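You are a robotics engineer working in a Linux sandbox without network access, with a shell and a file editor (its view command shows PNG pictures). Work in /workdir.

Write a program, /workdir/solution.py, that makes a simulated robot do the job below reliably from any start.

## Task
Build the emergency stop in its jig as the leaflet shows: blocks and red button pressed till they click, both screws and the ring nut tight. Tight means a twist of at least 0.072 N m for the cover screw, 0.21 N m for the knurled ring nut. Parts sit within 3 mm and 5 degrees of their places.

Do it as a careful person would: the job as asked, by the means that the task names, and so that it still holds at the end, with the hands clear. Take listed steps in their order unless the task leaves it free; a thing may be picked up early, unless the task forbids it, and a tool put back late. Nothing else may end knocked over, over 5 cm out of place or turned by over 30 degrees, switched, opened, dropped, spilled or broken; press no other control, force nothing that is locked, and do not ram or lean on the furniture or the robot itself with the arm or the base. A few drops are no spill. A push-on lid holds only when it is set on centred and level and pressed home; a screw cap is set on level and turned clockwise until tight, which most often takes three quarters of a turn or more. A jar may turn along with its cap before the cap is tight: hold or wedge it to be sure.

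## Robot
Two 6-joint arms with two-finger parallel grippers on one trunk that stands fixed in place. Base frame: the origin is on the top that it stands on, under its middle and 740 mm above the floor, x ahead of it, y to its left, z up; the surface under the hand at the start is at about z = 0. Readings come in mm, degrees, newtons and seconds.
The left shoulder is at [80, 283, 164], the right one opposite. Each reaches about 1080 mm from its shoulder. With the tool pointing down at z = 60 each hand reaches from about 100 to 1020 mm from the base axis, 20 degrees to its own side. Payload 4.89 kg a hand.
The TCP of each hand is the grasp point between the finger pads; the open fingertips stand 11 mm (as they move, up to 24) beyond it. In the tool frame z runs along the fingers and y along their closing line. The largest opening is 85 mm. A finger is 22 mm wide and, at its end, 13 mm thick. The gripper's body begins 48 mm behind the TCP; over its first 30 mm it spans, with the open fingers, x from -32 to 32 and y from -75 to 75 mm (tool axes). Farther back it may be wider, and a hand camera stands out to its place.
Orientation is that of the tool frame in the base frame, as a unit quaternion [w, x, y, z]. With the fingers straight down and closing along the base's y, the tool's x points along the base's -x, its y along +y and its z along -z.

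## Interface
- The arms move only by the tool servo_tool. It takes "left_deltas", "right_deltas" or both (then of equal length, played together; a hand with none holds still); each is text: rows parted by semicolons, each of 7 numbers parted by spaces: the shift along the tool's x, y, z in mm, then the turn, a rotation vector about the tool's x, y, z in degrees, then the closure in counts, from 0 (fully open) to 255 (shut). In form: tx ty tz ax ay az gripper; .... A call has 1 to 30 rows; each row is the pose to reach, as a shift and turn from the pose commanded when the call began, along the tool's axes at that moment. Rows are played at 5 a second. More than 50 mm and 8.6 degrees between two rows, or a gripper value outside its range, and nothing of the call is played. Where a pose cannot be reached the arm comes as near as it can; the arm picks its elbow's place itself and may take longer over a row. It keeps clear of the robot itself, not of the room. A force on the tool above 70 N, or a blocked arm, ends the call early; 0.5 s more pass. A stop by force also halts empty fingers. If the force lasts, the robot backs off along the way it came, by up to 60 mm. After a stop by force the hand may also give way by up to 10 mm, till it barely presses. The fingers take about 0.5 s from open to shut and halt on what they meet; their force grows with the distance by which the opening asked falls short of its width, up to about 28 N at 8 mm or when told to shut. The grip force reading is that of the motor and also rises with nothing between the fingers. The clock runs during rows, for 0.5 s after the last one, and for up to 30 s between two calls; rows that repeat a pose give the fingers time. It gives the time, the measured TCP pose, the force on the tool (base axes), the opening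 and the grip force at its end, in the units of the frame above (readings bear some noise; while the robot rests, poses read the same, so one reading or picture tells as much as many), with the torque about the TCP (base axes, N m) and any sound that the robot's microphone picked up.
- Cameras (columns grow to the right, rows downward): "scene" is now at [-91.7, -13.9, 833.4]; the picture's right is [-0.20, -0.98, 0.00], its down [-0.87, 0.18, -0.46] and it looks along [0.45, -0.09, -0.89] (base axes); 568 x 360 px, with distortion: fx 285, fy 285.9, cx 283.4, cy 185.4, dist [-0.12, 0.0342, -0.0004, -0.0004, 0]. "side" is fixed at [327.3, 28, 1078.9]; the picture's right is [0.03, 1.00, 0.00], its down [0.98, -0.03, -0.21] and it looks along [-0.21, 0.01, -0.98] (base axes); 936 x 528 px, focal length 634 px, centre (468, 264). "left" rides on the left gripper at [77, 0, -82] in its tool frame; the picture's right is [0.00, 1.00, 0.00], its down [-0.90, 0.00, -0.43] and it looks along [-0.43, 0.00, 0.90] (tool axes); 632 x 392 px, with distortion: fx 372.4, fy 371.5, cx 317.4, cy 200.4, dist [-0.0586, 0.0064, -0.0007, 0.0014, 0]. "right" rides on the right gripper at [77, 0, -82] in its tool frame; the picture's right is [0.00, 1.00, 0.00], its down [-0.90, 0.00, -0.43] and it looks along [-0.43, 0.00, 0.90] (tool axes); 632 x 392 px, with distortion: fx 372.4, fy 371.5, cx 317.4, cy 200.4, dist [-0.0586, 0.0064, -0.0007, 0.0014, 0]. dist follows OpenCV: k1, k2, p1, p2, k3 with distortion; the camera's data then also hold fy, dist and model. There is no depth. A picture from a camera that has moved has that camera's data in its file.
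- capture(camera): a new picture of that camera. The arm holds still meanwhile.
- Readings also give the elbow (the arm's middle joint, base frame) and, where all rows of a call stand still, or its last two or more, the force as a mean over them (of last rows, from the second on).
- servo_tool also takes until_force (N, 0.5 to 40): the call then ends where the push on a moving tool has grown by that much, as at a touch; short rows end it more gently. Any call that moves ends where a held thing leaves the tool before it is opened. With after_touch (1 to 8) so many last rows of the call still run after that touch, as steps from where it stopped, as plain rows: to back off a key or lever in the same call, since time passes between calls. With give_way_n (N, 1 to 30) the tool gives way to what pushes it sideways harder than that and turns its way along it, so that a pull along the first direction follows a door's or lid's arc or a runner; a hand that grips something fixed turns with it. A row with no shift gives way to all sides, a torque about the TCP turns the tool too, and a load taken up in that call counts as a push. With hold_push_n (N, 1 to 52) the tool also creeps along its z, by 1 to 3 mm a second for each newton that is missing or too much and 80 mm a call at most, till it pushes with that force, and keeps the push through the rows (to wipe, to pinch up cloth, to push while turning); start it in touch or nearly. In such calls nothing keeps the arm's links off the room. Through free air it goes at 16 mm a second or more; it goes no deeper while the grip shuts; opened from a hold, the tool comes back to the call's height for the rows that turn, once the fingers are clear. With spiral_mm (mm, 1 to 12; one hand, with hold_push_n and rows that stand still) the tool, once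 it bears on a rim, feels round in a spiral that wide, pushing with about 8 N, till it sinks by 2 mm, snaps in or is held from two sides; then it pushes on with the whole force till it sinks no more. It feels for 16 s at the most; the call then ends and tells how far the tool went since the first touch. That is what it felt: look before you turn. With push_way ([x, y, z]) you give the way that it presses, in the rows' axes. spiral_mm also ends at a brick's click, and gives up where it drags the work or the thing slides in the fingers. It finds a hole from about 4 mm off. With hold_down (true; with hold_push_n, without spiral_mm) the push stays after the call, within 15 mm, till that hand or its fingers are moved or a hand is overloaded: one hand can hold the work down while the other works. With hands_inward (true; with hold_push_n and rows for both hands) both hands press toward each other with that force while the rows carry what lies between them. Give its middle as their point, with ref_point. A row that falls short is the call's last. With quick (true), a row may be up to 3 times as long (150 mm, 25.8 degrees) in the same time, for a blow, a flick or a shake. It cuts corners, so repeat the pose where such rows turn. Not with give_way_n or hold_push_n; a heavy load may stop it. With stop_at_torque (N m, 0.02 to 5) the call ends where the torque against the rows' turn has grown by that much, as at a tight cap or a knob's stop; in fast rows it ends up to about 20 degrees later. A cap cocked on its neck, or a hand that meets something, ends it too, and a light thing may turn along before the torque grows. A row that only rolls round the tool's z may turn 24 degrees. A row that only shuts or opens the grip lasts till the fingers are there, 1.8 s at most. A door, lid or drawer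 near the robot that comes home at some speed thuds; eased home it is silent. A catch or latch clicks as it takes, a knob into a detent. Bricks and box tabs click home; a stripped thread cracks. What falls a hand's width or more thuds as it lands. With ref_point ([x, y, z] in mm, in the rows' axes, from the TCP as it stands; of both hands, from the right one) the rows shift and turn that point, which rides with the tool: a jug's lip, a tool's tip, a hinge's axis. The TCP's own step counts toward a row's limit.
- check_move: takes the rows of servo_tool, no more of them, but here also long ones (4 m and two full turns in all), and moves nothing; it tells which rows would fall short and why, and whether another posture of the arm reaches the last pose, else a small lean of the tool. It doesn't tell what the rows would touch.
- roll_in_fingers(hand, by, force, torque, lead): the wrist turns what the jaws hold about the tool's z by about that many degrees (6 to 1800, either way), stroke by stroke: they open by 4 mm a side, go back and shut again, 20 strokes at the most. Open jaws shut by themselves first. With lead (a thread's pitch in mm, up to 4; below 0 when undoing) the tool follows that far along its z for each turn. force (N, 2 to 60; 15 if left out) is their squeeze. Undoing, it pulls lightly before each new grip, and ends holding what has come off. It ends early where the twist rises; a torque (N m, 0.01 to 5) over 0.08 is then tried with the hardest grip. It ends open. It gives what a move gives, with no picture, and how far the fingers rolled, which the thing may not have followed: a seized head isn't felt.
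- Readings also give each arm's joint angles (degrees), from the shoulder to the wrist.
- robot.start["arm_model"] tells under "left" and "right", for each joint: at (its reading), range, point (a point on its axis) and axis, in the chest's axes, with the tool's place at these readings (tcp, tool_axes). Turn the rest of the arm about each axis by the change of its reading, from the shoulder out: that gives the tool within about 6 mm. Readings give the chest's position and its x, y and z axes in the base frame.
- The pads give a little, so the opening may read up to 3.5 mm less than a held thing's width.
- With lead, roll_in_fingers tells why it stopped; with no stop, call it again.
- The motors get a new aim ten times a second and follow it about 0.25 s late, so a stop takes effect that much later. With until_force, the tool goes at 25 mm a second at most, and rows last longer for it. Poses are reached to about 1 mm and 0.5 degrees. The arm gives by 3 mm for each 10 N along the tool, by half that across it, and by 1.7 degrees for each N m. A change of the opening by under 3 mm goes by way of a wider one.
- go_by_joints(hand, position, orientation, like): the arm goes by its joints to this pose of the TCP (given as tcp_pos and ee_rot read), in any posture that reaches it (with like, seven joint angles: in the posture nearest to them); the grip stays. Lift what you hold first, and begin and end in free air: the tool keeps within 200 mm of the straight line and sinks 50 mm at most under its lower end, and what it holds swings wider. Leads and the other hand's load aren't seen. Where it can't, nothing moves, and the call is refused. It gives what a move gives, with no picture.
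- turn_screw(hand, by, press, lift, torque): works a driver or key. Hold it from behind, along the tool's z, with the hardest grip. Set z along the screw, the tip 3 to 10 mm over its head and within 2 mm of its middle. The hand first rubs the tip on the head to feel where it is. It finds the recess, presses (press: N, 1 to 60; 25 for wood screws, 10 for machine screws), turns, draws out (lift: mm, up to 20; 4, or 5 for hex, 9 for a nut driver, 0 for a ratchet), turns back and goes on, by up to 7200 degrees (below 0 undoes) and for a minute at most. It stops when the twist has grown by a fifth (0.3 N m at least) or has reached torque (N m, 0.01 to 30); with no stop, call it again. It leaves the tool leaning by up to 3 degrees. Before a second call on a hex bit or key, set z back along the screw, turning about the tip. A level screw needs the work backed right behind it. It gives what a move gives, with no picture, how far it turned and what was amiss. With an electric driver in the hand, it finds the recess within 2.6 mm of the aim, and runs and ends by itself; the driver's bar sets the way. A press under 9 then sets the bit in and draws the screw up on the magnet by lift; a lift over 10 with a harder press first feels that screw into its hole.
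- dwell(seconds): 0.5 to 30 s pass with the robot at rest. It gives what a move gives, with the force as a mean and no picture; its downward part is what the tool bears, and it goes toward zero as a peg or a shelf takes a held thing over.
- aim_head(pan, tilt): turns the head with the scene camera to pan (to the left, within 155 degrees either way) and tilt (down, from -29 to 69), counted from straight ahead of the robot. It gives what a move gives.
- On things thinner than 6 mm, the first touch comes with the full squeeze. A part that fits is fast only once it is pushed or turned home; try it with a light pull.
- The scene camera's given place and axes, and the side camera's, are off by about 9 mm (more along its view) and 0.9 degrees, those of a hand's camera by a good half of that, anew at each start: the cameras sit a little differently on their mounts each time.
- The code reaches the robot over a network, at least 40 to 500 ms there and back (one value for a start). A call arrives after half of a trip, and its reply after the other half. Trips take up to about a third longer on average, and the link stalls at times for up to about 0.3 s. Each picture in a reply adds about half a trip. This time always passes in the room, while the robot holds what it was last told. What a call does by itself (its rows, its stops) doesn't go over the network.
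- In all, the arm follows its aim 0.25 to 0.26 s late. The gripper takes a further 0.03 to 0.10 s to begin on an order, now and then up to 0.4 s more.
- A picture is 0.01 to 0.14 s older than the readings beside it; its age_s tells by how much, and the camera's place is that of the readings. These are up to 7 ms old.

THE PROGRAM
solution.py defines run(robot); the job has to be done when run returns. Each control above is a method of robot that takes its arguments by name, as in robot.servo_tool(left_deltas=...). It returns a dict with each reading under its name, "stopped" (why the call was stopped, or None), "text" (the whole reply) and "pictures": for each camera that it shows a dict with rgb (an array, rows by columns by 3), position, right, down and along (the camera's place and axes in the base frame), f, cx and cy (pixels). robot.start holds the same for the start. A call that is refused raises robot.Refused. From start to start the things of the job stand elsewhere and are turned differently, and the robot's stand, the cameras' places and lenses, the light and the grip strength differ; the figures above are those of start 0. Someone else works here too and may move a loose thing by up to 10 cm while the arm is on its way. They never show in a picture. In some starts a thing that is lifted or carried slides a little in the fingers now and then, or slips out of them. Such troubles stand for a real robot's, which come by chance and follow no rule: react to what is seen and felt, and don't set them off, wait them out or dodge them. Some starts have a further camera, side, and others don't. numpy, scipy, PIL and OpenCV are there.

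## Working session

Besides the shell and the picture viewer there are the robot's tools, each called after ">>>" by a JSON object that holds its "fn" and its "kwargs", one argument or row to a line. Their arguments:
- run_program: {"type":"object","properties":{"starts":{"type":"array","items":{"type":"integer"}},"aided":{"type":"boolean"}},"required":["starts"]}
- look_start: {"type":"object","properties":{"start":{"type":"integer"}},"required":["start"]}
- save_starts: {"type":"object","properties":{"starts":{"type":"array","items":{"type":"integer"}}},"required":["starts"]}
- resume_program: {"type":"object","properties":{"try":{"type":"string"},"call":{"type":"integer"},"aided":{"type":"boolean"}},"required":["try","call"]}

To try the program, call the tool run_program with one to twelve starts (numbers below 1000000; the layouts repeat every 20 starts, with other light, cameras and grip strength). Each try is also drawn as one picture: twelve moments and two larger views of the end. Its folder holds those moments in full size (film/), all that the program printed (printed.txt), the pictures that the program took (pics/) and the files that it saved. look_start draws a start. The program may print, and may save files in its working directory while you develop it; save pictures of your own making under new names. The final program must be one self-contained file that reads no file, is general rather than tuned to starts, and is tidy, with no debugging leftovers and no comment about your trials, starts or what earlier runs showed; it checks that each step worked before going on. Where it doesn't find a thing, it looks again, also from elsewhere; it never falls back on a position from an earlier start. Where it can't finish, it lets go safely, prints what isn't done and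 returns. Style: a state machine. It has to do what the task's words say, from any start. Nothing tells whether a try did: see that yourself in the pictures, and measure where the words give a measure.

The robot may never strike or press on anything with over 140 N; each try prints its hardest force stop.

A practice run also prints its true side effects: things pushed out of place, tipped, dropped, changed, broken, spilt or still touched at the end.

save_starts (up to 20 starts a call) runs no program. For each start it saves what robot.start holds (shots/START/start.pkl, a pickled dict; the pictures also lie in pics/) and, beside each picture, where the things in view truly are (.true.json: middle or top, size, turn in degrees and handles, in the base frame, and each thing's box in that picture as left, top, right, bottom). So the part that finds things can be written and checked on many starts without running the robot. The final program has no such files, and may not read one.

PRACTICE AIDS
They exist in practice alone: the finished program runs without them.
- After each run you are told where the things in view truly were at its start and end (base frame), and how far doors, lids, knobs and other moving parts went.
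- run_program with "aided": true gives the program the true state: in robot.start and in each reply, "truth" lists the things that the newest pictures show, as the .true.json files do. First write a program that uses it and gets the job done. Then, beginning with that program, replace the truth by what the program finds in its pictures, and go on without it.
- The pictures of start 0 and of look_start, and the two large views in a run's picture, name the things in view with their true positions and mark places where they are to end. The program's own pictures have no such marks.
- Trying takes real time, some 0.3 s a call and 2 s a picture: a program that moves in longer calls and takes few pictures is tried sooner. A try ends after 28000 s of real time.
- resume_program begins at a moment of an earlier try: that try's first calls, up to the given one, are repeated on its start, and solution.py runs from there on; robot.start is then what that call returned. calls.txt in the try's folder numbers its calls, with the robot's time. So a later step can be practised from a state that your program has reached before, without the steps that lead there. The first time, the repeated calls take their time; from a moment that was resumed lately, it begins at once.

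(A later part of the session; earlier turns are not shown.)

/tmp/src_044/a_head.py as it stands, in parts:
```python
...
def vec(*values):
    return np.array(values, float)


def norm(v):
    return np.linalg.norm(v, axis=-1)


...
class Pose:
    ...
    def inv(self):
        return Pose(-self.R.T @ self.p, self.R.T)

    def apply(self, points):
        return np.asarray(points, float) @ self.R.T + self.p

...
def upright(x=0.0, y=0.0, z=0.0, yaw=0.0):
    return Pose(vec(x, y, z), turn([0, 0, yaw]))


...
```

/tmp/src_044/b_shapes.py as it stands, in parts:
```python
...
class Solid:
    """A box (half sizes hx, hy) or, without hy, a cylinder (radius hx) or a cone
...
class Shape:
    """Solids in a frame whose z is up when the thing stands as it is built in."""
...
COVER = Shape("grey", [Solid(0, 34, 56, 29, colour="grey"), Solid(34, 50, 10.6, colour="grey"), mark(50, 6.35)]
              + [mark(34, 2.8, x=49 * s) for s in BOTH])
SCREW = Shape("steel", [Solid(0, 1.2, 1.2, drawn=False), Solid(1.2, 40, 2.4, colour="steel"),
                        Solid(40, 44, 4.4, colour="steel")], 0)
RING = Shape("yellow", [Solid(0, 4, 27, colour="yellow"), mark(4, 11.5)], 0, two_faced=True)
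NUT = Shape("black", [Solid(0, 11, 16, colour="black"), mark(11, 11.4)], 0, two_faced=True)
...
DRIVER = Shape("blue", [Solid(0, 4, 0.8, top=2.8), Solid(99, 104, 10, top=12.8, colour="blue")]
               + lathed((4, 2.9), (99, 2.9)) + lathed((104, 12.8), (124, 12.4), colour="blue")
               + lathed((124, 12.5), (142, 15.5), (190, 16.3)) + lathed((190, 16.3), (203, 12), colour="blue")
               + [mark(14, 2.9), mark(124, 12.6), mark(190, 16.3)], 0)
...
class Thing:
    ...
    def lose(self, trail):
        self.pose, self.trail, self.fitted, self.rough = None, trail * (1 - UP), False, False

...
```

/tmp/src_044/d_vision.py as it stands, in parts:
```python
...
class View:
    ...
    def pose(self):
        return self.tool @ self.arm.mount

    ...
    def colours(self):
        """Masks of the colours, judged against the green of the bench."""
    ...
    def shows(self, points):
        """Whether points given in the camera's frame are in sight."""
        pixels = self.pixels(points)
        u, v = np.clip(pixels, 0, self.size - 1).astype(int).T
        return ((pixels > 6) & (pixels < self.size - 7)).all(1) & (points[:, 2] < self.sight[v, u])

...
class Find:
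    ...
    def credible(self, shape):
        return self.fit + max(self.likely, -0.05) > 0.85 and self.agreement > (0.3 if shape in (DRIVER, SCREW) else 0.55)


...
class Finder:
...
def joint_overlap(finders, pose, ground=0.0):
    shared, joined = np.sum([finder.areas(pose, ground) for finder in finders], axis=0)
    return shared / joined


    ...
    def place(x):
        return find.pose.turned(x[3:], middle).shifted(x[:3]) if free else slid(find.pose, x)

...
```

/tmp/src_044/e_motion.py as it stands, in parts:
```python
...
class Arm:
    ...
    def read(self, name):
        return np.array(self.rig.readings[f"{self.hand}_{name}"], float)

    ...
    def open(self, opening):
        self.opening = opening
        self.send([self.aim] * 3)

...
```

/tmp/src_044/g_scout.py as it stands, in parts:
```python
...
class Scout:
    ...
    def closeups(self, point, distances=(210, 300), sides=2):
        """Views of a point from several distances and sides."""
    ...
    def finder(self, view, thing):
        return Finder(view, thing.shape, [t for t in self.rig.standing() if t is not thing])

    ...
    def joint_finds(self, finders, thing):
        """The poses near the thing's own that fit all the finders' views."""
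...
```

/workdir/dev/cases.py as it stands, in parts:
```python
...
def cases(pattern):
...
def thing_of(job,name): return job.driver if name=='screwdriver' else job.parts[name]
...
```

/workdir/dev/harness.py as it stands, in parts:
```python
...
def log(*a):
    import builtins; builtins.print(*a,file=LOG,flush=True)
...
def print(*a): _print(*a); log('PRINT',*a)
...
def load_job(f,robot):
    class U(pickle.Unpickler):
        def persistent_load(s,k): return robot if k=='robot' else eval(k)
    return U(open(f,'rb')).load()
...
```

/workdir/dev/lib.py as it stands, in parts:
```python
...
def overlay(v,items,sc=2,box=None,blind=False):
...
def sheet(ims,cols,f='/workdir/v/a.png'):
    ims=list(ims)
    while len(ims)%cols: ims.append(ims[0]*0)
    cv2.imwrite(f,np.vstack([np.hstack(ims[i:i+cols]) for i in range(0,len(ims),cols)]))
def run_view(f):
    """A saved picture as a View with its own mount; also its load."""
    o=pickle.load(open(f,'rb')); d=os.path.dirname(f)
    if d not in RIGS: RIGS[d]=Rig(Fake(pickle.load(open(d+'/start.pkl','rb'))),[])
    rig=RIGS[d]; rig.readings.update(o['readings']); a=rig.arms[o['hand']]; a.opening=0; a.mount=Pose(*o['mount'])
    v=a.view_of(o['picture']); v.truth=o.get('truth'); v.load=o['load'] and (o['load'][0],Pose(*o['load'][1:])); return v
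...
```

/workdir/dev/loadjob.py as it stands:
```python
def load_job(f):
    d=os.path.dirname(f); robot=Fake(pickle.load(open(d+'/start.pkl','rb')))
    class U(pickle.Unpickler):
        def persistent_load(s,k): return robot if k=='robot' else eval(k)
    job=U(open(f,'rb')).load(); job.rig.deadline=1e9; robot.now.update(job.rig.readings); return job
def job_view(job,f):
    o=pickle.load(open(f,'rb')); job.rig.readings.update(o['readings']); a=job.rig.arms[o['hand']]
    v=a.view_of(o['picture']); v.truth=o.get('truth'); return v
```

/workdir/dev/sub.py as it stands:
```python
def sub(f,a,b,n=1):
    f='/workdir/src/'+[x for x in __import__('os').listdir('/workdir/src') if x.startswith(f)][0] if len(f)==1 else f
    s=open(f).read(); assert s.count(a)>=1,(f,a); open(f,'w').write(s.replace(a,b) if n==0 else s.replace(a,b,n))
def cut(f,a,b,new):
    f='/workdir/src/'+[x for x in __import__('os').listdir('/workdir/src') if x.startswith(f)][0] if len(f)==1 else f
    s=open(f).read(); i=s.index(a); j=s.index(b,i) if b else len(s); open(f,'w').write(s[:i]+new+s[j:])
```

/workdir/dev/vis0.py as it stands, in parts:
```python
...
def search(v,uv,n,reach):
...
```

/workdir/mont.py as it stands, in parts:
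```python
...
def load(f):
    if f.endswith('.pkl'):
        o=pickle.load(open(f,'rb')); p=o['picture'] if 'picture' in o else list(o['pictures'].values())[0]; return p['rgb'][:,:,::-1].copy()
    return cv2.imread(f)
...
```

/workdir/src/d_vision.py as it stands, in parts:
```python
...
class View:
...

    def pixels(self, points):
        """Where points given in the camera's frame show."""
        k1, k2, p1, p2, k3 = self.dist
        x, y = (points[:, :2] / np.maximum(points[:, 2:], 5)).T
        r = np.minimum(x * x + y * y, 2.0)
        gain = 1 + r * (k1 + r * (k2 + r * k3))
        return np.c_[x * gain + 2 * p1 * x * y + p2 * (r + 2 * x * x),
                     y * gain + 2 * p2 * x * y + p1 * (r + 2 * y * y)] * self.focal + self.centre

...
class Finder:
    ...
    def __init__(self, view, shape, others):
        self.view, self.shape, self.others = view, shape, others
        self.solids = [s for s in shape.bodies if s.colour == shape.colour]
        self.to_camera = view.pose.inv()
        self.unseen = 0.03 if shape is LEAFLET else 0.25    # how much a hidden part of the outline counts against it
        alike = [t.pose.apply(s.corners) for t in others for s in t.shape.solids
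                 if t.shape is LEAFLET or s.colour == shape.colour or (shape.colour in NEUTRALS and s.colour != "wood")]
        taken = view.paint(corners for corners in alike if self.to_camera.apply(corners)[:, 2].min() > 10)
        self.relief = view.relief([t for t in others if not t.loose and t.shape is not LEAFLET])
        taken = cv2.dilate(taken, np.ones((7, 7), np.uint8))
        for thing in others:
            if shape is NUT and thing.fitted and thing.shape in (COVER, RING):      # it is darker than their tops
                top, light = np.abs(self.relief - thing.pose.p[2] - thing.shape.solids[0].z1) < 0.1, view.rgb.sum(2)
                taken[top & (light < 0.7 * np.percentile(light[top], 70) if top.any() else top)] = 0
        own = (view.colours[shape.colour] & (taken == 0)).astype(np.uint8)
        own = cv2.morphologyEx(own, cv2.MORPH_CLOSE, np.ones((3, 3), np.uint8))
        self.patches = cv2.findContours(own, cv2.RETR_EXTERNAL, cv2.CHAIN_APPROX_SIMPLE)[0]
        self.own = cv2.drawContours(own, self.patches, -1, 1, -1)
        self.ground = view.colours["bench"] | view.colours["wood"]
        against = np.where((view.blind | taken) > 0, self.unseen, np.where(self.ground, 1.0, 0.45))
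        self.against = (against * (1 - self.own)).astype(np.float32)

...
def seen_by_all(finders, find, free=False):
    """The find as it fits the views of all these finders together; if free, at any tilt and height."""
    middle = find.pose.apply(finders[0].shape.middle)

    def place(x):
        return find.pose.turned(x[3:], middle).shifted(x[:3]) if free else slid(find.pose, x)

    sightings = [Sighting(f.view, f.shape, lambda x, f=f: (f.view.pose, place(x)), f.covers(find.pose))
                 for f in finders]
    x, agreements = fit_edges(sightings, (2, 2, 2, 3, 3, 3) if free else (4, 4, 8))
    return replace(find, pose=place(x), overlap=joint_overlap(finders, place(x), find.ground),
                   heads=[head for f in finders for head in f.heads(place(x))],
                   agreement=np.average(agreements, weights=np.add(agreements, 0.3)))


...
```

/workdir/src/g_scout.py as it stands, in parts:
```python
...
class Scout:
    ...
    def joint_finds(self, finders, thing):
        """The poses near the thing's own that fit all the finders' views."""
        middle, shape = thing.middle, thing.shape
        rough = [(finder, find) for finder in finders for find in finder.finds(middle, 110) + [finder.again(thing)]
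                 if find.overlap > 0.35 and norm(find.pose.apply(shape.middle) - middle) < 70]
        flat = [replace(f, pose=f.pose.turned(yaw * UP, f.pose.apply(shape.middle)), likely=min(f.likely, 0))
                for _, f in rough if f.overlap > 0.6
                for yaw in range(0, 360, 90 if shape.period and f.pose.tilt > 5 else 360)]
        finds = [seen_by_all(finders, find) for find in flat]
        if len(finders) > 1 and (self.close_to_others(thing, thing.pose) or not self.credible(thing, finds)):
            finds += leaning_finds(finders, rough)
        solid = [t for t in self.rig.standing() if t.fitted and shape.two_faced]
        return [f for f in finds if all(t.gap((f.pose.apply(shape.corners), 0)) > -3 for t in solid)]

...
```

>>> {"fn": "run_program", "kwargs": {
  "starts": [0,2,3,5,8,11,14,16,17,19],
  "aided": true
}}

```text
start 0: the program ran to its end; ended at 704 s after 263 calls; force stops 0; side effects: none; picture: runs/045_start0/film.png
truly, at the start (base frame, mm): switch cover middle [317.0, 147.0, 25.0], turned 95.0 degrees; legend ring middle [158.0, -165.0, 44.0], turned -90.0 degrees; contact block middle [142.0, 218.0, 21.0], turned 6.0 degrees; contact block middle [210.0, -35.0, 21.0], turned 177.0 degrees; terminal block middle [121.0, 266.0, 20.0], turned 94.0 degrees; knurled ring nut middle [147.0, -228.0, 36.0], turned 93.0 degrees; mushroom button middle [95.0, -245.0, 38.0], turned 90.0 degrees; leaflet middle [506.0, 51.0, 133.0], turned -87.0 degrees; cross screwdriver middle [295.0, -153.0, 15.0], turned -75.0 degrees
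truly, at the end (base frame, mm): switch cover middle [130.0, 50.0, 55.0], turned -90.0 degrees; legend ring middle [158.0, -165.0, 44.0], turned -90.0 degrees; contact block middle [130.0, 41.0, 31.0], turned -90.0 degrees; contact block middle [130.0, 59.0, 32.0], turned 90.0 degrees; terminal block middle [130.0, 19.0, 30.0], turned 89.0 degrees; cover screw middle [130.0, 1.0, 51.0], turned 121.0 degrees; cover screw middle [130.0, 99.0, 51.0], turned 120.0 degrees; knurled ring nut middle [147.0, -228.0, 36.0], turned 93.0 degrees; mushroom button middle [95.0, -245.0, 38.0], turned 90.0 degrees; cross screwdriver middle [296.0, -150.0, 15.0], turned -75.0 degrees; leaflet middle [506.0, 51.0, 133.0], turned -87.0 degrees; switch case middle [130.0, 48.0, 20.0], turned -90.0 degrees
Trouble with SECOND_CONTACT: forced second contact block
Trouble with TERMINAL: forced terminal block
Trouble with DRIVER: forced screwdriver
Trouble with DRIVER: forced screwdriver
The emergency stop is built.

start 2: the program ran to its end; ended at 1554 s after 594 calls; force stops 0; side effects: none; picture: runs/045_start2/film.png
truly, at the start (base frame, mm): switch cover middle [32.0, -181.0, 25.0], turned 91.0 degrees; legend ring middle [142.0, 165.0, 44.0], turned 90.0 degrees; contact block middle [287.0, -156.0, 21.0], turned 77.0 degrees; contact block middle [-49.0, -133.0, 21.0], turned 75.0 degrees; terminal block middle [265.0, -93.0, 20.0], turned -158.0 degrees; cover screw middle [210.0, 150.0, 27.0], turned -90.0 degrees; cover screw middle [210.0, 190.0, 27.0], turned -90.0 degrees; knurled ring nut middle [141.0, 256.0, 36.0], turned -96.0 degrees; mushroom button middle [205.0, 245.0, 38.0], turned -90.0 degrees
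truly, at the end (base frame, mm): switch cover middle [171.0, -49.0, 55.0], turned 90.0 degrees; legend ring middle [142.0, 165.0, 44.0], turned 90.0 degrees; contact block middle [170.0, -41.0, 31.0], turned -90.0 degrees; contact block middle [170.0, -59.0, 31.0], turned -90.0 degrees; terminal block middle [170.0, -19.0, 30.0], turned -90.0 degrees; cover screw middle [164.0, -80.0, 67.0], turned 30.0 degrees; cover screw middle [170.0, -1.0, 51.0], turned -135.0 degrees; knurled ring nut middle [141.0, 256.0, 36.0], turned -96.0 degrees; mushroom button middle [205.0, 245.0, 38.0], turned -90.0 degrees; cross screwdriver middle [61.0, 199.0, 12.0], turned 74.0 degrees; switch case middle [170.0, -48.0, 20.0], turned 90.0 degrees; leaflet middle [-196.0, -12.0, 133.0], turned 90.0 degrees
Trouble with TERMINAL: forced terminal block
Trouble with FIRST_SCREW: forced first screw
Trouble with FIRST_SCREW: the first screw has left the left hand
Trouble with SECOND_SCREW: forced second screw
Trouble with SECOND_SCREW: the second screw is nowhere to be seen
Trouble with SECOND_SCREW: the second screw is nowhere to be seen
Trouble with SECOND_SCREW: the second screw is nowhere to be seen
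GAVE UP SECOND_SCREW
Trouble with DRIVER: forced screwdriver
Trouble with DRIVER: forced screwdriver
The emergency stop is built.

start 3: the program ran to its end; ended at 935 s after 326 calls; force stops 0; side effects: sb contact1 on the floor; picture: runs/045_start3/film.png
truly, at the start (base frame, mm): switch cover middle [179.0, 265.0, 25.0], turned -65.0 degrees; legend ring middle [158.0, -165.0, 44.0], turned -90.0 degrees; contact block middle [16.0, 130.0, 21.0], turned -22.0 degrees; contact block middle [265.0, 68.0, 21.0], turned 130.0 degrees; terminal block middle [82.0, 302.0, 20.0], turned -158.0 degrees; knurled ring nut middle [161.0, -239.0, 36.0], turned 93.0 degrees; mushroom button middle [95.0, -245.0, 38.0], turned 90.0 degrees; leaflet middle [519.0, 36.0, 133.0], turned -95.0 degrees
truly, at the end (base frame, mm): switch cover middle [179.0, 265.0, 25.0], turned -65.0 degrees; legend ring middle [158.0, -165.0, 44.0], turned -90.0 degrees; contact block middle [-107.0, 272.0, -733.0], turned 28.0 degrees; contact block middle [130.0, 41.0, 31.0], turned -90.0 degrees; terminal block middle [82.0, 302.0, 20.0], turned -158.0 degrees; cover screw middle [90.0, -190.0, 27.0], turned 90.0 degrees; knurled ring nut middle [161.0, -239.0, 36.0], turned 93.0 degrees; mushroom button middle [95.0, -245.0, 38.0], turned 90.0 degrees; switch case middle [130.0, 48.0, 20.0], turned -90.0 degrees
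Trouble with SECOND_CONTACT: forced second contact block
Trouble with SECOND_CONTACT: the second contact block is nowhere to be seen
Trouble with SECOND_CONTACT: the second contact block is nowhere to be seen
Trouble with SECOND_CONTACT: the second contact block is nowhere to be seen
GAVE UP SECOND_CONTACT
Not done: the second contact block, the terminal block, pressing the blocks home, the cover, setting in the first screw, running the first screw down, setting in the second screw, running the second screw down, tightening the first screw, tightening the second screw, putting the screwdriver back, the legend ring, setting on the ring nut, tightening the ring nut, the red button, the last look at the switch.

start 5: the program ran to its end; ended at 1385 s after 474 calls; force stops 0; side effects: none; picture: runs/045_start5/film.png
truly, at the start (base frame, mm): switch cover middle [262.0, -1.0, 25.0], turned -163.0 degrees; legend ring middle [158.0, -165.0, 44.0], turned -90.0 degrees; contact block middle [211.0, 183.0, 21.0], turned 140.0 degrees; contact block middle [237.0, 118.0, 21.0], turned -125.0 degrees; terminal block middle [136.0, 287.0, 20.0], turned 73.0 degrees; knurled ring nut middle [161.0, -240.0, 36.0], turned 100.0 degrees; mushroom button middle [95.0, -245.0, 38.0], turned 90.0 degrees; leaflet middle [509.0, 141.0, 133.0], turned -88.0 degrees; cross screwdriver middle [365.0, -138.0, 15.0], turned -85.0 degrees
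truly, at the end (base frame, mm): switch cover middle [130.0, 50.0, 55.0], turned -90.0 degrees; legend ring middle [158.0, -165.0, 44.0], turned -90.0 degrees; contact block middle [130.0, 59.0, 31.0], turned -90.0 degrees; contact block middle [130.0, 41.0, 31.0], turned 90.0 degrees; terminal block middle [130.0, 19.0, 30.0], turned -90.0 degrees; cover screw middle [130.0, 99.0, 51.0], turned 114.0 degrees; cover screw middle [130.0, 1.0, 51.0], turned -90.0 degrees; knurled ring nut middle [161.0, -240.0, 36.0], turned 100.0 degrees; mushroom button middle [95.0, -245.0, 38.0], turned 90.0 degrees; cross screwdriver middle [373.0, -142.0, 8.0], turned -80.0 degrees; leaflet middle [510.0, 141.0, 133.0], turned -88.0 degrees; switch case middle [130.0, 48.0, 20.0], turned -90.0 degrees
Trouble with TERMINAL: forced terminal block
Trouble with SECOND_SCREW: forced second screw
Trouble with SECOND_SCREW: the second screw is nowhere to be seen
Trouble with SECOND_SCREW: the second screw is nowhere to be seen
GAVE UP SECOND_SCREW
Trouble with DRIVER: forced screwdriver
Trouble with DRIVER: forced screwdriver
The emergency stop is built.

start 8: the program ran to its end; ended at 1579 s after 520 calls; force stops 0; side effects: none; picture: runs/045_start8/film.png
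truly, at the start (base frame, mm): switch cover middle [85.0, -219.0, 25.0], turned 134.0 degrees; legend ring middle [142.0, 165.0, 44.0], turned 90.0 degrees; contact block middle [192.0, -266.0, 21.0], turned -154.0 degrees; contact block middle [253.0, -245.0, 21.0], turned -23.0 degrees; terminal block middle [268.0, -116.0, 20.0], turned 136.0 degrees; knurled ring nut middle [152.0, 226.0, 36.0], turned -90.0 degrees; mushroom button middle [205.0, 245.0, 38.0], turned -90.0 degrees
truly, at the end (base frame, mm): switch cover middle [169.0, -49.0, 55.0], turned 90.0 degrees; legend ring middle [142.0, 165.0, 44.0], turned 90.0 degrees; contact block middle [170.0, -41.0, 31.0], turned -90.0 degrees; contact block middle [170.0, -59.0, 31.0], turned 90.0 degrees; terminal block middle [170.0, -19.0, 30.0], turned -90.0 degrees; cover screw middle [170.0, -1.0, 51.0], turned -99.0 degrees; knurled ring nut middle [152.0, 226.0, 36.0], turned -90.0 degrees; mushroom button middle [205.0, 245.0, 38.0], turned -90.0 degrees; cross screwdriver middle [34.0, 229.0, 8.0], turned 76.0 degrees; switch case middle [170.0, -48.0, 20.0], turned 90.0 degrees; leaflet middle [-177.0, -96.0, 133.0], turned 90.0 degrees
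Trouble with FIRST_CONTACT: the first contact block has left the left hand
Trouble with TERMINAL: forced terminal block
Trouble with COVER: the cover has left the left hand
Trouble with FIRST_SCREW: forced first screw
Trouble with SECOND_SCREW: forced second screw
Trouble with SECOND_SCREW: the second screw is nowhere to be seen
Trouble with SECOND_SCREW: the second screw is nowhere to be seen
GAVE UP SECOND_SCREW
Trouble with RETURN_DRIVER: forced screwdriver
Trouble with RETURN_DRIVER: forced screwdriver
The emergency stop is built.

start 11: the program ran to its end; ended at 1262 s after 416 calls; force stops 0; side effects: none; picture: runs/045_start11/film.png
truly, at the start (base frame, mm): switch cover middle [306.0, -444.0, 25.0], turned 21.0 degrees; legend ring middle [192.0, 115.0, 44.0], turned 90.0 degrees; contact block middle [83.0, -195.0, 21.0], turned -59.0 degrees; contact block middle [179.0, -215.0, 21.0], turned 24.0 degrees; terminal block middle [58.0, -111.0, 20.0], turned -163.0 degrees; knurled ring nut middle [196.0, 195.0, 36.0], turned -89.0 degrees; mushroom button middle [255.0, 195.0, 38.0], turned -90.0 degrees; switch case middle [220.0, -99.0, 20.0], turned 90.0 degrees
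truly, at the end (base frame, mm): switch cover middle [219.0, -100.0, 55.0], turned 90.0 degrees; legend ring middle [164.0, 41.0, 2.0], turned 87.0 degrees; contact block middle [219.0, -109.0, 31.0], turned -90.0 degrees; contact block middle [219.0, -91.0, 31.0], turned 90.0 degrees; terminal block middle [219.0, -69.0, 30.0], turned -90.0 degrees; cover screw middle [219.0, -51.0, 51.0], turned -19.0 degrees; cover screw middle [219.0, -149.0, 51.0], turned 154.0 degrees; knurled ring nut middle [186.0, 160.0, 36.0], turned -142.0 degrees; mushroom button middle [255.0, 195.0, 38.0], turned -90.0 degrees; cross screwdriver middle [95.0, 134.0, 15.0], turned 89.0 degrees; switch case middle [219.0, -98.0, 20.0], turned 90.0 degrees; leaflet middle [-170.0, -179.0, 133.0], turned 89.0 degrees
Trouble with SECOND_CONTACT: the second contact block has left the left hand
Trouble with TERMINAL: forced terminal block
Trouble with FIRST_SCREW: forced first screw
Trouble with SECOND_SCREW: forced second screw
Trouble with DRIVER: forced screwdriver
Trouble with DRIVER: forced screwdriver
The emergency stop is built.

start 14: the program ran to its end; ended at 1241 s after 424 calls; force stops 0; side effects: none; picture: runs/045_start14/film.png
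truly, at the start (base frame, mm): switch cover middle [271.0, 350.0, 25.0], turned -1.0 degrees; legend ring middle [158.0, -65.0, 44.0], turned -90.0 degrees; contact block middle [280.0, 128.0, 21.0], turned -174.0 degrees; contact block middle [-4.0, 159.0, 21.0], turned 168.0 degrees; terminal block middle [24.0, 259.0, 20.0], turned -56.0 degrees; knurled ring nut middle [161.0, -132.0, 36.0], turned 89.0 degrees; mushroom button middle [95.0, -145.0, 38.0], turned 90.0 degrees; leaflet middle [449.0, 42.0, 133.0], turned -82.0 degrees; cross screwdriver middle [246.0, -111.0, 15.0], turned -81.0 degrees; switch case middle [130.0, 149.0, 20.0], turned -90.0 degrees
truly, at the end (base frame, mm): switch cover middle [131.0, 151.0, 55.0], turned -90.0 degrees; legend ring middle [160.0, -66.0, 44.0], turned -89.0 degrees; contact block middle [130.0, 141.0, 31.0], turned 90.0 degrees; contact block middle [130.0, 159.0, 31.0], turned 90.0 degrees; terminal block middle [130.0, 119.0, 30.0], turned 90.0 degrees; cover screw middle [130.0, 199.0, 51.0], turned 119.0 degrees; cover screw middle [130.0, 101.0, 51.0], turned 138.0 degrees; knurled ring nut middle [161.0, -132.0, 36.0], turned 89.0 degrees; mushroom button middle [95.0, -145.0, 38.0], turned 90.0 degrees; cross screwdriver middle [248.0, -110.0, 8.0], turned -82.0 degrees; leaflet middle [449.0, 42.0, 133.0], turned -82.0 degrees; switch case middle [130.0, 149.0, 20.0], turned -90.0 degrees
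Trouble with SECOND_CONTACT: forced second contact block
Trouble with TERMINAL: forced terminal block
Trouble with FIRST_SCREW: forced first screw
Trouble with FIRST_SCREW: the first screw has left the right hand
Trouble with FIRST_SCREW: the first screw has left the left hand
Trouble with DRIVER: forced screwdriver
Trouble with DRIVER: forced screwdriver
The emergency stop is built.

start 16: the program ran to its end; ended at 1942 s after 653 calls; force stops 0; side effects: none; picture: runs/045_start16/film.png
truly, at the start (base frame, mm): switch cover middle [90.0, -115.0, 25.0], turned 49.0 degrees; legend ring middle [192.0, 215.0, 44.0], turned 90.0 degrees; contact block middle [253.0, -402.0, 21.0], turned -58.0 degrees; contact block middle [317.0, -174.0, 21.0], turned 114.0 degrees; terminal block middle [218.0, 97.0, 20.0], turned 54.0 degrees; knurled ring nut middle [188.0, 280.0, 36.0], turned -126.0 degrees; mushroom button middle [255.0, 295.0, 38.0], turned -90.0 degrees
truly, at the end (base frame, mm): switch cover middle [220.0, 1.0, 55.0], turned 90.0 degrees; legend ring middle [183.0, 208.0, 45.0], turned 108.0 degrees; contact block middle [220.0, 9.0, 31.0], turned -90.0 degrees; contact block middle [220.0, -9.0, 31.0], turned -90.0 degrees; terminal block middle [220.0, 31.0, 30.0], turned -90.0 degrees; cover screw middle [220.0, 49.0, 51.0], turned -74.0 degrees; cover screw middle [229.0, 23.0, 75.0], turned 158.0 degrees; knurled ring nut middle [188.0, 280.0, 36.0], turned -126.0 degrees; mushroom button middle [255.0, 295.0, 38.0], turned -90.0 degrees; cross screwdriver middle [76.0, 241.0, 11.0], turned 73.0 degrees; leaflet middle [-174.0, 49.0, 133.0], turned 86.0 degrees; switch case middle [220.0, 2.0, 20.0], turned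 90.0 degrees
Trouble with FIRST_CONTACT: the first contact block has left the left hand
Trouble with SECOND_CONTACT: forced second contact block
Trouble with TERMINAL: forced terminal block
Trouble with FIRST_SCREW: forced first screw
Trouble with SECOND_SCREW: forced second screw
Trouble with SECOND_SCREW: the second screw is nowhere to be seen
Trouble with SECOND_SCREW: the second screw is nowhere to be seen
Trouble with SECOND_SCREW: the second screw is nowhere to be seen
GAVE UP SECOND_SCREW
Trouble with DRIVER: the screwdriver has left the right hand
Trouble with DRIVER: forced screwdriver
Trouble with DRIVER: the screwdriver has left the right hand
Trouble with DRIVER: forced screwdriver
The emergency stop is built.

start 17: the program ran to its end; ended at 1473 s after 490 calls; force stops 0; side effects: none; picture: runs/045_start17/film.png
truly, at the start (base frame, mm): switch cover middle [267.0, -263.0, 25.0], turned -63.0 degrees; legend ring middle [142.0, 165.0, 44.0], turned 90.0 degrees; contact block middle [315.0, -386.0, 21.0], turned 92.0 degrees; contact block middle [105.0, -292.0, 21.0], turned 167.0 degrees; terminal block middle [84.0, -178.0, 20.0], turned 117.0 degrees; knurled ring nut middle [146.0, 248.0, 36.0], turned 27.0 degrees; mushroom button middle [205.0, 245.0, 38.0], turned -90.0 degrees; switch case middle [170.0, -49.0, 20.0], turned 90.0 degrees
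truly, at the end (base frame, mm): switch cover middle [170.0, -49.0, 55.0], turned -90.0 degrees; legend ring middle [142.0, 165.0, 44.0], turned 90.0 degrees; contact block middle [170.0, -41.0, 31.0], turned 90.0 degrees; terminal block middle [170.0, -19.0, 30.0], turned -90.0 degrees; cover screw middle [170.0, -1.0, 51.0], turned 42.0 degrees; knurled ring nut middle [167.0, 248.0, 36.0], turned -7.0 degrees; mushroom button middle [205.0, 245.0, 38.0], turned -90.0 degrees; cross screwdriver middle [20.0, 203.0, 13.0], turned 68.0 degrees; leaflet middle [-189.0, 82.0, 133.0], turned 94.0 degrees; switch case middle [170.0, -48.0, 20.0], turned 90.0 degrees
Trouble with SECOND_CONTACT: forced second contact block
Trouble with TERMINAL: forced terminal block
Trouble with FIRST_SCREW: forced first screw
Trouble with FIRST_SCREW: the first screw is nowhere to be seen
Trouble with DRIVER: forced screwdriver
Trouble with DRIVER: forced screwdriver
The emergency stop is built.

start 19: the program ran to its end; ended at 1798 s after 692 calls; force stops 0; side effects: none; picture: runs/045_start19/film.png
truly, at the start (base frame, mm): switch cover middle [161.0, 244.0, 25.0], turned -97.0 degrees; legend ring middle [158.0, -165.0, 44.0], turned -90.0 degrees; contact block middle [334.0, 222.0, 21.0], turned 28.0 degrees; contact block middle [234.0, 153.0, 21.0], turned -123.0 degrees; terminal block middle [270.0, 2.0, 20.0], turned -40.0 degrees; knurled ring nut middle [155.0, -238.0, 36.0], turned 91.0 degrees; mushroom button middle [95.0, -245.0, 38.0], turned 90.0 degrees; leaflet middle [512.0, 101.0, 133.0], turned -82.0 degrees; cross screwdriver middle [237.0, -174.0, 15.0], turned -99.0 degrees
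truly, at the end (base frame, mm): switch cover middle [129.0, 50.0, 55.0], turned 90.0 degrees; legend ring middle [158.0, -165.0, 44.0], turned -90.0 degrees; contact block middle [130.0, 41.0, 31.0], turned -90.0 degrees; contact block middle [130.0, 59.0, 31.0], turned 91.0 degrees; terminal block middle [130.0, 19.0, 30.0], turned 90.0 degrees; cover screw middle [108.0, 68.0, 67.0], turned -51.0 degrees; cover screw middle [130.0, 1.0, 51.0], turned 91.0 degrees; knurled ring nut middle [155.0, -238.0, 36.0], turned 91.0 degrees; mushroom button middle [95.0, -245.0, 38.0], turned 90.0 degrees; cross screwdriver middle [237.0, -165.0, 15.0], turned -104.0 degrees; switch case middle [130.0, 48.0, 20.0], turned -90.0 degrees; leaflet middle [513.0, 102.0, 133.0], turned -82.0 degrees
Trouble with SECOND_CONTACT: forced second contact block
Trouble with TERMINAL: forced terminal block
Trouble with TERMINAL: the terminal block does not go into its place
Trouble with FIRST_SCREW: forced first screw
Trouble with SECOND_SCREW: forced second screw
Trouble with SECOND_SCREW: the second screw is nowhere to be seen
Trouble with SECOND_SCREW: the second screw is nowhere to be seen
GAVE UP SECOND_SCREW
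Trouble with DRIVER: forced screwdriver
Trouble with DRIVER: forced screwdriver
The emergency stop is built.
```

```bash
cd /workdir; cat runs/0[34]*/log.txt | grep -o "the [a-z ]* has left the" | sed 's/first //; s/second //' | sort | uniq -c | sort -rn | tr '\n' ';'; echo; cat > /tmp/t11.py <<'EOF'
exec(open('/workdir/dev/cases.py').read())
for d in sorted(glob.glob('/workdir/runs/045_*')):
    L=open(d+'/log.txt').read()
    for m in re.finditer(r'FORCED DROP (\w+ screw) (.*)|(\w+ screw) has left',L):
        seg=L[m.end():]; e=re.search(r'FORCED|has left|TAP|STEP (DRIVER|'+('SECOND_SCREW' if 'first' in m[0] else 'ZZ')+')',seg); seg=seg[:e.start()] if e else seg
        P=re.findall(r'pic (p\d+)',seg); T={}
        for p in P[:40]:
            for t in pickle.load(open(f'{d}/{p}.pkl','rb'))['truth'] or []:
                if 'cover screw' in t['name'] and t.get('tilt',0)>3: T.setdefault((tuple(int(x) for x in t['centre']),t['tilt']),[]).append(p)
        print(d[-7:],m[0][-32:],P[:1],len(P),'ex',seg.count('examine'),'lost',seg.count('nowhere'),[(k,v[0],len(v)) for k,v in T.items()][:2])
EOF
python3 /tmp/t11.py
```

```text
     13 the screwdriver has left the;     10 the contact block has left the;      7 the cover has left the;      4 the screw has left the;      4 the ring nut has left the;      3 the legend ring has left the;      2 the terminal block has left the;
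start11  first screw [220.9 -44.6 132.2] ['p043'] 19 ex 3 lost 0 [(((231, -1, 3), 87), 'p043', 6), (((138, 16, 3), 86), 'p049', 6)]
start11 second screw [247.4  50.3 127.3] ['p063'] 12 ex 2 lost 0 [(((282, -7, 3), 86), 'p063', 5), (((81, -159, 53), 86), 'p068', 1)]
start14  first screw [113.1  17.  137.9] ['p052'] 9 ex 2 lost 0 [(((102, 40, 3), 87), 'p052', 9)]
start14 first screw has left ['p061'] 18 ex 3 lost 0 [(((86, 21, 3), 86), 'p061', 7), (((199, -241, 54), 86), 'p068', 1)]
start14 first screw has left ['p079'] 9 ex 1 lost 0 [(((179, -318, 3), 86), 'p079', 5), (((188, -317, 3), 86), 'p084', 2)]
start16  first screw [228.8  77.1 125.6] ['p044'] 18 ex 3 lost 0 [(((240, 109, 3), 86), 'p044', 16), (((288, 71, 148), 45), 'p060', 1)]
start16 second screw [231.7  26.2 156.7] ['p063'] 106 ex 8 lost 3 [(((229, 23, 75), 63), 'p063', 26)]
start17  first screw [193.9  86.  116.7] ['p051'] 76 ex 15 lost 1 []
start19 rst screw [  96.1 -163.2  143.3] ['p057'] 6 ex 1 lost 0 []
start19 second screw [128.1  99.9 171.1] ['p064'] 76 ex 9 lost 2 [(((108, 68, 67), 86), 'p064', 22)]
_start2  first screw [187.3  90.5 139.9] ['p035'] 5 ex 1 lost 0 [(((166, 57, 3), 86), 'p035', 5)]
_start2 first screw has left ['p040'] 8 ex 1 lost 0 [(((176, 65, 3), 86), 'p040', 6), (((230, 21, 147), 46), 'p046', 1)]
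_start2 ond screw [ 170.7 -101.3  134.5] ['p050'] 110 ex 10 lost 3 [(((164, -80, 67), 86), 'p050', 40)]
_start5 second screw [131.   99.6 133. ] ['p039'] 83 ex 10 lost 2 []
_start8  first screw [175.6  21.  128.4] ['p046'] 7 ex 1 lost 0 [(((177, 64, 3), 86), 'p046', 5), (((231, 19, 147), 43), 'p051', 1)]
_start8 second screw [205.  144.1 115.3] ['p054'] 87 ex 12 lost 2 [(((197, 152, 33), 86), 'p054', 30)]
```

```bash
cd /workdir; cat > /tmp/t9.py <<'EOF'
exec(open('/workdir/dev/cases.py').read())
ims=[]
for run,P,c in (('045_start2',(50,51),(164,-80,67)),('045_start19',(64,),(108,68,67)),('045_start16',(63,),(229,23,75)),('045_start8',(54,55,56),(197,152,33))):
    for p in P:
        v=run_view(f'/workdir/runs/{run}/p{p:03d}.pkl'); S=[(Shape('x',[Solid(0,.1,.1)]),upright(*c))]; im=overlay(v,S,2,220); v.rgb=np.dstack([v.colours['steel']*255]*3).astype(np.float32); ims.append(np.vstack([im,overlay(v,S,2,220)]))
sheet(ims,7)
EOF
python3 /tmp/t9.py; sed -n '/FORCED DROP second screw/,/nowhere/p' runs/045_start8/log.txt | grep -E "spot|examine" | head -8 | cut -c1-130
```

```text
 spot second screw (array([196.8, 151.8,  33.5]), -117, 87)
 examine second screw None
 spot second screw (array([-238.5,  110.6,    3.5]), -178, 87)
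 examine second screw None
 spot second screw (array([358.8,   1.2,   3.5]), 92, 87)
 examine second screw None
 spot second screw (array([-84.6,  68.5,   3.5]), -88, 87)
 examine second screw None
```

View /workdir/v/a.png

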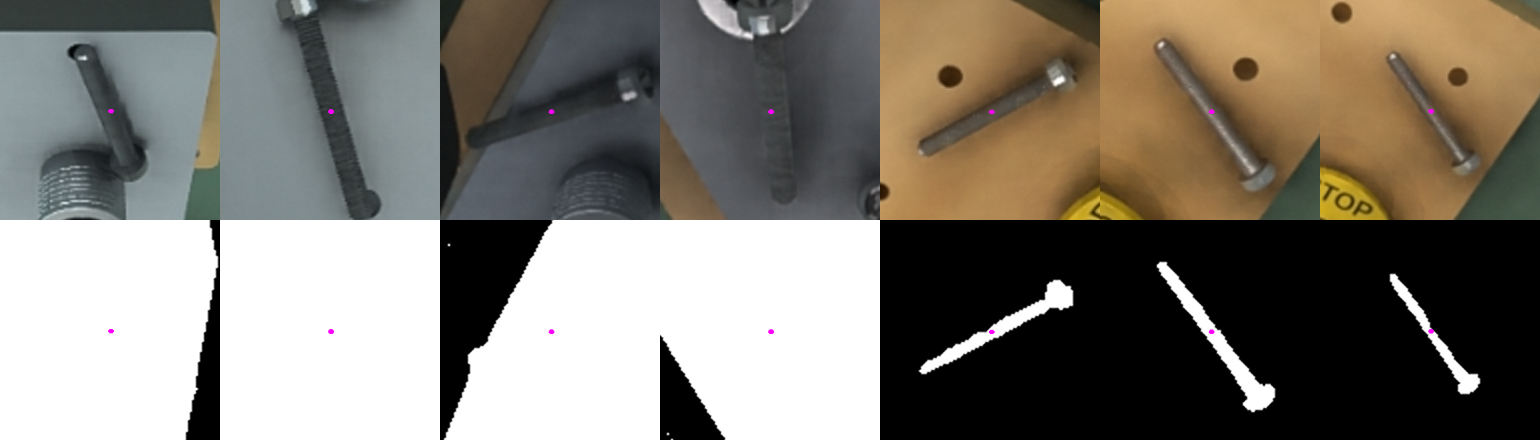

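```bash
cd /workdir; python3 - <<'EOF'
exec(open('/workdir/dev/sub.py').read())
sub('d',"if shape is NUT and thing.fitted and thing.shape in (COVER, RING):      # it is darker than their tops","if shape in (NUT, SCREW) and thing.fitted and thing.shape in (COVER, RING):     # darker than their tops")
EOF
cat > /tmp/t12.py <<'EOF'
exec(open('/workdir/dev/cases.py').read())
ims=[]
def test(run,name,first,n=4):
    d=f'/workdir/runs/{run}'; step={'first screw':'FIRST_SCREW','second screw':'SECOND_SCREW'}[name]; job=load_job(sorted(glob.glob(f'{d}/job_*_{step}.pkl'))[1]); thing=thing_of(job,name)
    for a in job.rig.arms.values(): a.load=None
    views=[job_view(job,f'{d}/p{first+k:03d}.pkl') for k in range(n)]; thing.lose(vec(0,0,0)); s=job.scout; s.mistakes=[]
    s.closeups=lambda p,*a:[v for v in views if v.shows(v.pose.inv().apply([p]))[0]][-3:]
    T=[t for v in views for t in v.truth if 'cover screw' in t['name'] and t.get('tilt',0)>3][0]; near=lambda f:norm(f.pose.apply(SCREW.middle)-T['centre'])<40
    show=lambda F:[(tuple(f.pose.apply(SCREW.middle).round().astype(int).tolist()),round(f.pose.tilt),round(f.overlap,2),round(float(f.agreement),2),f.credible(SCREW)) for f in sorted(F,key=lambda f:-f.score)[:3]]
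    finds=[f for v in views for f in s.finder(v,thing).finds() if near(f)]; print(run,T['centre'],T['tilt'],show(finds))
    if finds:
        f=max(finds,key=lambda f:f.score); thing.pose,thing.ground=f.pose,f.ground; print('  joint',show(s.joint_finds([s.finder(v,thing) for v in s.closeups(thing.middle)],thing)),flush=True)
    for v in views[-2:]:
        f=s.finder(v,thing); v.rgb=np.dstack([f.own*255,(f.relief*3).clip(0,255),f.against*255]).astype(np.float32); ims.append(overlay(v,[(Shape('x',[Solid(0,.1,.1)]),upright(*T['centre']))],1,160))
for a in (('045_start8','second screw',54),('045_start2','second screw',50),('045_start19','second screw',64),('045_start16','second screw',63)): test(*a)
sheet(ims,8)
EOF
export OMP_NUM_THREADS=1 OPENBLAS_NUM_THREADS=1; python3 /tmp/t12.py
```

```text
045_start8 [197.0, 152.0, 33.0] 86 [((197, 152, 33), 87, 0.69, 0.66, True), ((197, 152, 33), 87, 0.58, 0.65, np.False_), ((197, 152, 33), 87, 0.55, 0.68, np.False_)]
  joint [((197, 152, 33), 87, np.float64(0.61), 0.69, np.True_), ((197, 152, 33), 87, np.float64(0.61), 0.69, np.True_), ((192, 149, 24), 63, np.float64(0.75), 0.54, np.True_)]
045_start2 [164.0, -80.0, 67.0] 86 [((164, -80, 67), 87, 0.83, 0.67, True), ((165, -80, 67), 87, 0.72, 0.74, True), ((164, -80, 67), 87, 0.78, 0.57, True)]
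  joint [((164, -80, 67), 87, np.float64(0.78), 0.65, np.True_), ((164, -80, 67), 87, np.float64(0.78), 0.64, np.True_), ((164, -80, 67), 87, np.float64(0.78), 0.65, np.True_)]
045_start19 [108.0, 68.0, 67.0] 86 [((107, 69, 67), 87, 0.75, 0.52, True), ((113, 80, 67), 87, 0.71, 0.38, np.False_), ((113, 78, 67), 87, 0.72, 0.3, np.False_)]
  joint [((108, 68, 67), 87, np.float64(0.56), 0.63, np.False_), ((108, 68, 67), 87, np.float64(0.57), 0.61, np.False_), ((108, 68, 67), 87, np.float64(0.57), 0.63, np.False_)]
045_start16 [229.0, 23.0, 75.0] 63 [((226, 20, 67), 87, 0.71, 0.44, np.False_), ((230, 21, 67), 87, 0.65, 0.47, np.False_), ((232, 21, 67), 87, 0.66, 0.39, np.False_)]
  joint [((228, 20, 64), 74, np.float64(0.68), 0.41, np.False_), ((228, 20, 63), 73, np.float64(0.68), 0.39, np.False_), ((229, 21, 67), 87, np.float64(0.59), 0.43, np.False_)]
```

View /workdir/v/a.png

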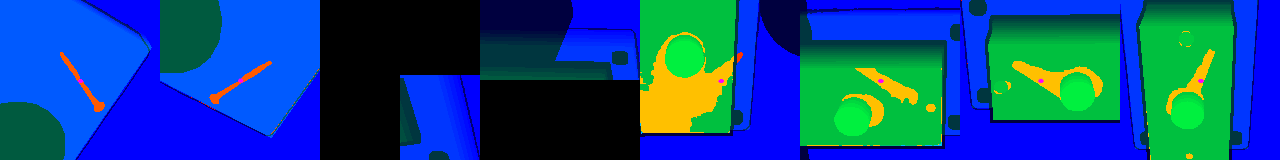

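```bash
cd /workdir; python3 - <<'EOF'
exec(open('/workdir/dev/sub.py').read())
cut('d','''        for thing in others:
            if shape in (NUT, SCREW)''','''        own = (view.colours[shape.colour]''','''        tops = [t.pose.p[2] + t.shape.solids[0].z1 for t in others if t.fitted and t.shape in (COVER, RING)]
        for top in tops if shape in (NUT, SCREW) else ():
            taken[(np.abs(self.relief - top) < 0.1) & view.dark_spots(91 if shape is NUT else 25)] = 0
''')
sub('d','''    def pixels(self, points):''','''    def dark_spots(self, size):
        """A mask of what is darker than its surroundings and narrower than so many pixels."""
        light = cv2.GaussianBlur(self.rgb.sum(2), (0, 0), 0.8)
        return light < 0.78 * cv2.morphologyEx(light, cv2.MORPH_CLOSE, np.ones((size, size), np.uint8))

    def pixels(self, points):''')
sub('d','''    return replace(find, pose=place(x), overlap=joint_overlap(finders, place(x), find.ground),
                   heads=[head for f in finders for head in f.heads(place(x))],
                   agreement=np.average(agreements, weights=np.add(agreements, 0.3)))''','''    agreement = np.average(agreements, weights=np.add(agreements, 0.3))
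    thin = 0.1 * (finders[0].shape is SCREW and agreement > 0.5)    # its patch falls short of its outline
    return replace(find, pose=place(x), overlap=joint_overlap(finders, place(x), find.ground) + thin,
                   agreement=agreement, heads=[head for f in finders for head in f.heads(place(x))])''')
sub('g',"for _, f in rough if f.overlap > 0.6\n","for _, f in rough if f.overlap > 0.6 or f.agreement > 0.6\n")
EOF
export OMP_NUM_THREADS=1 OPENBLAS_NUM_THREADS=1; python3 /tmp/t12.py | sed 's/np.float64//g; s/np\.//g' | cut -c1-140 & sed -i "s/^A=\[.*/A=[('043_start17','NUT','ring nut',41)]/" /tmp/t7.py; python3 /tmp/t7.py 0 | cut -c1-250; wait
grep -B6 "FORCED DROP second contact" runs/045_start3/log.txt | sed 's/  */ /g' | cut -c1-130; for r in 2 14; do grep -B9 "screw has left" runs/045_start$r/log.txt | grep -v pic | sed 's/the force on the tool changed.*//; s/the commanded pose.*//; s/  */ /g' | cut -c1-150; done
```

```text
043_start17 ring nut cred 2 leads [((167, -7, 70), 0.89), ((167, -4, 70), 0.86), ((170, -14, 80), 0.86), ((169, -11, 80), 0.86)] (array([167.5,  -6.9,  70.8]), 8, False) ([167.0, -7.0, 71.0], 8) 19s
045_start8 [197.0, 152.0, 33.0] 86 [((197, 152, 33), 87, 0.69, 0.66, True), ((197, 152, 33), 87, 0.58, 0.65, False_), ((197, 152, 33), 87, 0
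  joint [((197, 152, 33), 87, (0.71), 0.69, True_), ((197, 152, 33), 87, (0.71), 0.69, True_), ((197, 152, 33), 87, (0.71), 0.69, True_)]
045_start2 [164.0, -80.0, 67.0] 86 [((164, -80, 67), 87, 0.84, 0.67, True), ((164, -79, 67), 87, 0.8, 0.63, True), ((165, -80, 67), 87, 0.73
  joint [((164, -80, 67), 87, (0.88), 0.65, True_), ((164, -80, 67), 87, (0.88), 0.64, True_), ((164, -80, 67), 87, (0.88), 0.65, True_)]
045_start19 [108.0, 68.0, 67.0] 86 [((112, 70, 67), 87, 0.71, 0.56, True), ((111, 72, 67), 87, 0.69, 0.52, True), ((110, 72, 67), 87, 0.74, 
  joint [((111, 71, 67), 87, (0.77), 0.51, True_), ((110, 71, 65), 110, (0.79), 0.59, True_), ((110, 72, 63), 117, (0.79), 0.57, True_)]
045_start16 [229.0, 23.0, 75.0] 63 [((227, 20, 67), 87, 0.74, 0.48, True), ((227, 21, 67), 87, 0.73, 0.5, True), ((230, 21, 67), 87, 0.65, 0
  joint [((231, 24, 67), 87, (0.58), 0.38, False_), ((229, 21, 67), 87, (0.6), 0.43, False_), ((225, 19, 67), 87, (0.57), 0.35, False_)]
 #64 t200 servo l n1 [ 11.4 131.9 48.7] y157 l0.2 F[-0.5 0.4 0.1] w50.3 g0 
 #65 t201 servo l n3 [ 11.4 132. 49. ] y157 l0.3 F[ 0.8 0.8 -0.2] w32.2 g37 
 #66 t203 servo l n5 [ 11.1 132.4 92.5] y157 l0.3 F[-0.6 0. -0.7] w32.2 g36 
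 #67 t205 servo r n5 [ 112.2 -133.2 428.6] y77 l0.5 F[0.4 0.1 0.2] w40.9 g0 
 #68 t209 servo l n12 [ 49.4 110.3 99.9] y-107 l0.3 F[ 0. -0.7 0.9] w32.2 g37 
 #69 t211 servo l n8 [ 75.9 95.4 102.8] y-44 l0.1 F[ 0. -0.3 0.5] w46.8 g0 
FORCED DROP second contact block [ 75.9 95.4 102.8]
 examine first screw [165.8 57.1 3.5] y-110.5 t87 TRUE [166. 57. 3.] y146.0 t86 err [-0.2 0.1 0.5]
 grip first screw left y-111 l0 w4.8 o22.8 c53 end [241.4 37.1 155.6] y-120 l44
 #161 t421 servo l n20 [169.1 65.4 100.2] y-111 l0.2 F[0.1 0. 0. ] w22.3 g0 
 confirm first screw [165.3 57.3 3.5] y-112.4 t87 TRUE [166. 57. 3.] y146.0 t86 err [-0.7 0.3 0.5]
 #163 t429 servo l n19 [168.2 65.2 24.2] y-112 l0.1 F[-0.4 -0.4 0. ] w22.3 g0 {'until_force': 4} 
 #164 t431 servo l n3 [168.1 65.2 24.2] y-112 l0.1 F[-0.3 0. -0.1] w3.8 g36 
 #165 t432 servo l n5 [169. 65.4 70.1] y-112 l0.1 F[ 0.9 -0.7 -0.6] w3.8 g36 
 #166 t436 servo l n9 [242. 36.3 153.7] y-120 l43.4 F[-0.2 -0.2 0.2] w0.0 g30 stopped in row 9 (left hand): the held thing left the tool; 
PRINT Trouble with FIRST_SCREW: the first screw has left the left hand
 grip first screw None
 grip first screw right y-90 l20 w10.11247983956568 o30 c148 ROUGH end [ 193.2 -221.9 34.1] y-90 l20
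 #212 t641 servo r n24 [ 95.5 83.9 100.1] y-90 l20.1 F[-0.3 -0.8 0.2] w30.3 g0 
 confirm first screw [102.7 40.3 3.5] y109.4 t87 TRUE [102. 40. 3.] y19.0 t87 err [0.7 0.3 0.5]
 #214 t648 servo r n19 [96.9 58.6 29.4] y-91 l20.0 F[0.2 0.3 1.2] w30.3 g0 {'until_force': 4} 
 #215 t650 servo r n3 [96.9 58.6 29.4] y-91 l20.0 F[ 0.1 1.2 -0.1] w9.4 g43 
 #216 t651 servo r n5 [96.3 58. 74.1] y-91 l20.0 F[-0.4 0. 0.1] w9.4 g43 
 #217 t654 servo r n16 [111.9 10.7 148.3] y-91 l9.4 F[-0.5 -0.2 -0.1] w0.4 g32 heard: thud | stopped in row 5 (right hand): the held thing left the to
PRINT Trouble with FIRST_SCREW: the first screw has left the right hand
--
 examine first screw [ 178.7 -317.6 3.5] y-89.0 t87 TRUE [ 179. -318. 3.] y168.0 t86 err [-0.3 0.4 0.5]
 grip first screw left y-89 l0 w4.8 o22.8 c73 end [198.6 -52.9 155.6] y-60 l44
 #275 t826 servo l n3 [ 178.6 -309.2 98.6] y-89 l0.2 F[ 0.1 -0.9 -0.8] w22.3 g0 
 confirm first screw [ 178.2 -317.9 3.5] y-88.0 t87 TRUE [ 179. -318. 3.] y168.0 t86 err [-0.8 0.1 0.5]
 #277 t831 servo l n19 [ 178. -310.6 24.7] y-88 l0.1 F[-0.5 0.1 0.5] w22.3 g0 {'until_force': 4} 
 #278 t831 servo l n1 [ 178. -310.5 24.6] y-88 l0.1 F[0.2 0.2 0.4] w22.3 g0 
 #279 t833 servo l n3 [ 178. -310.6 26.8] y-88 l0.3 F[-1.1 1.2 4.5] w3.3 g38 
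 #280 t834 servo l n5 [ 177.6 -310.3 35.3] y-88 l0.1 F[-0.5 0.4 -0.5] w0.0 g31 stopped in row 3 (left hand): the held thing left the tool; 
PRINT Trouble with FIRST_SCREW: the first screw has left the left hand
```

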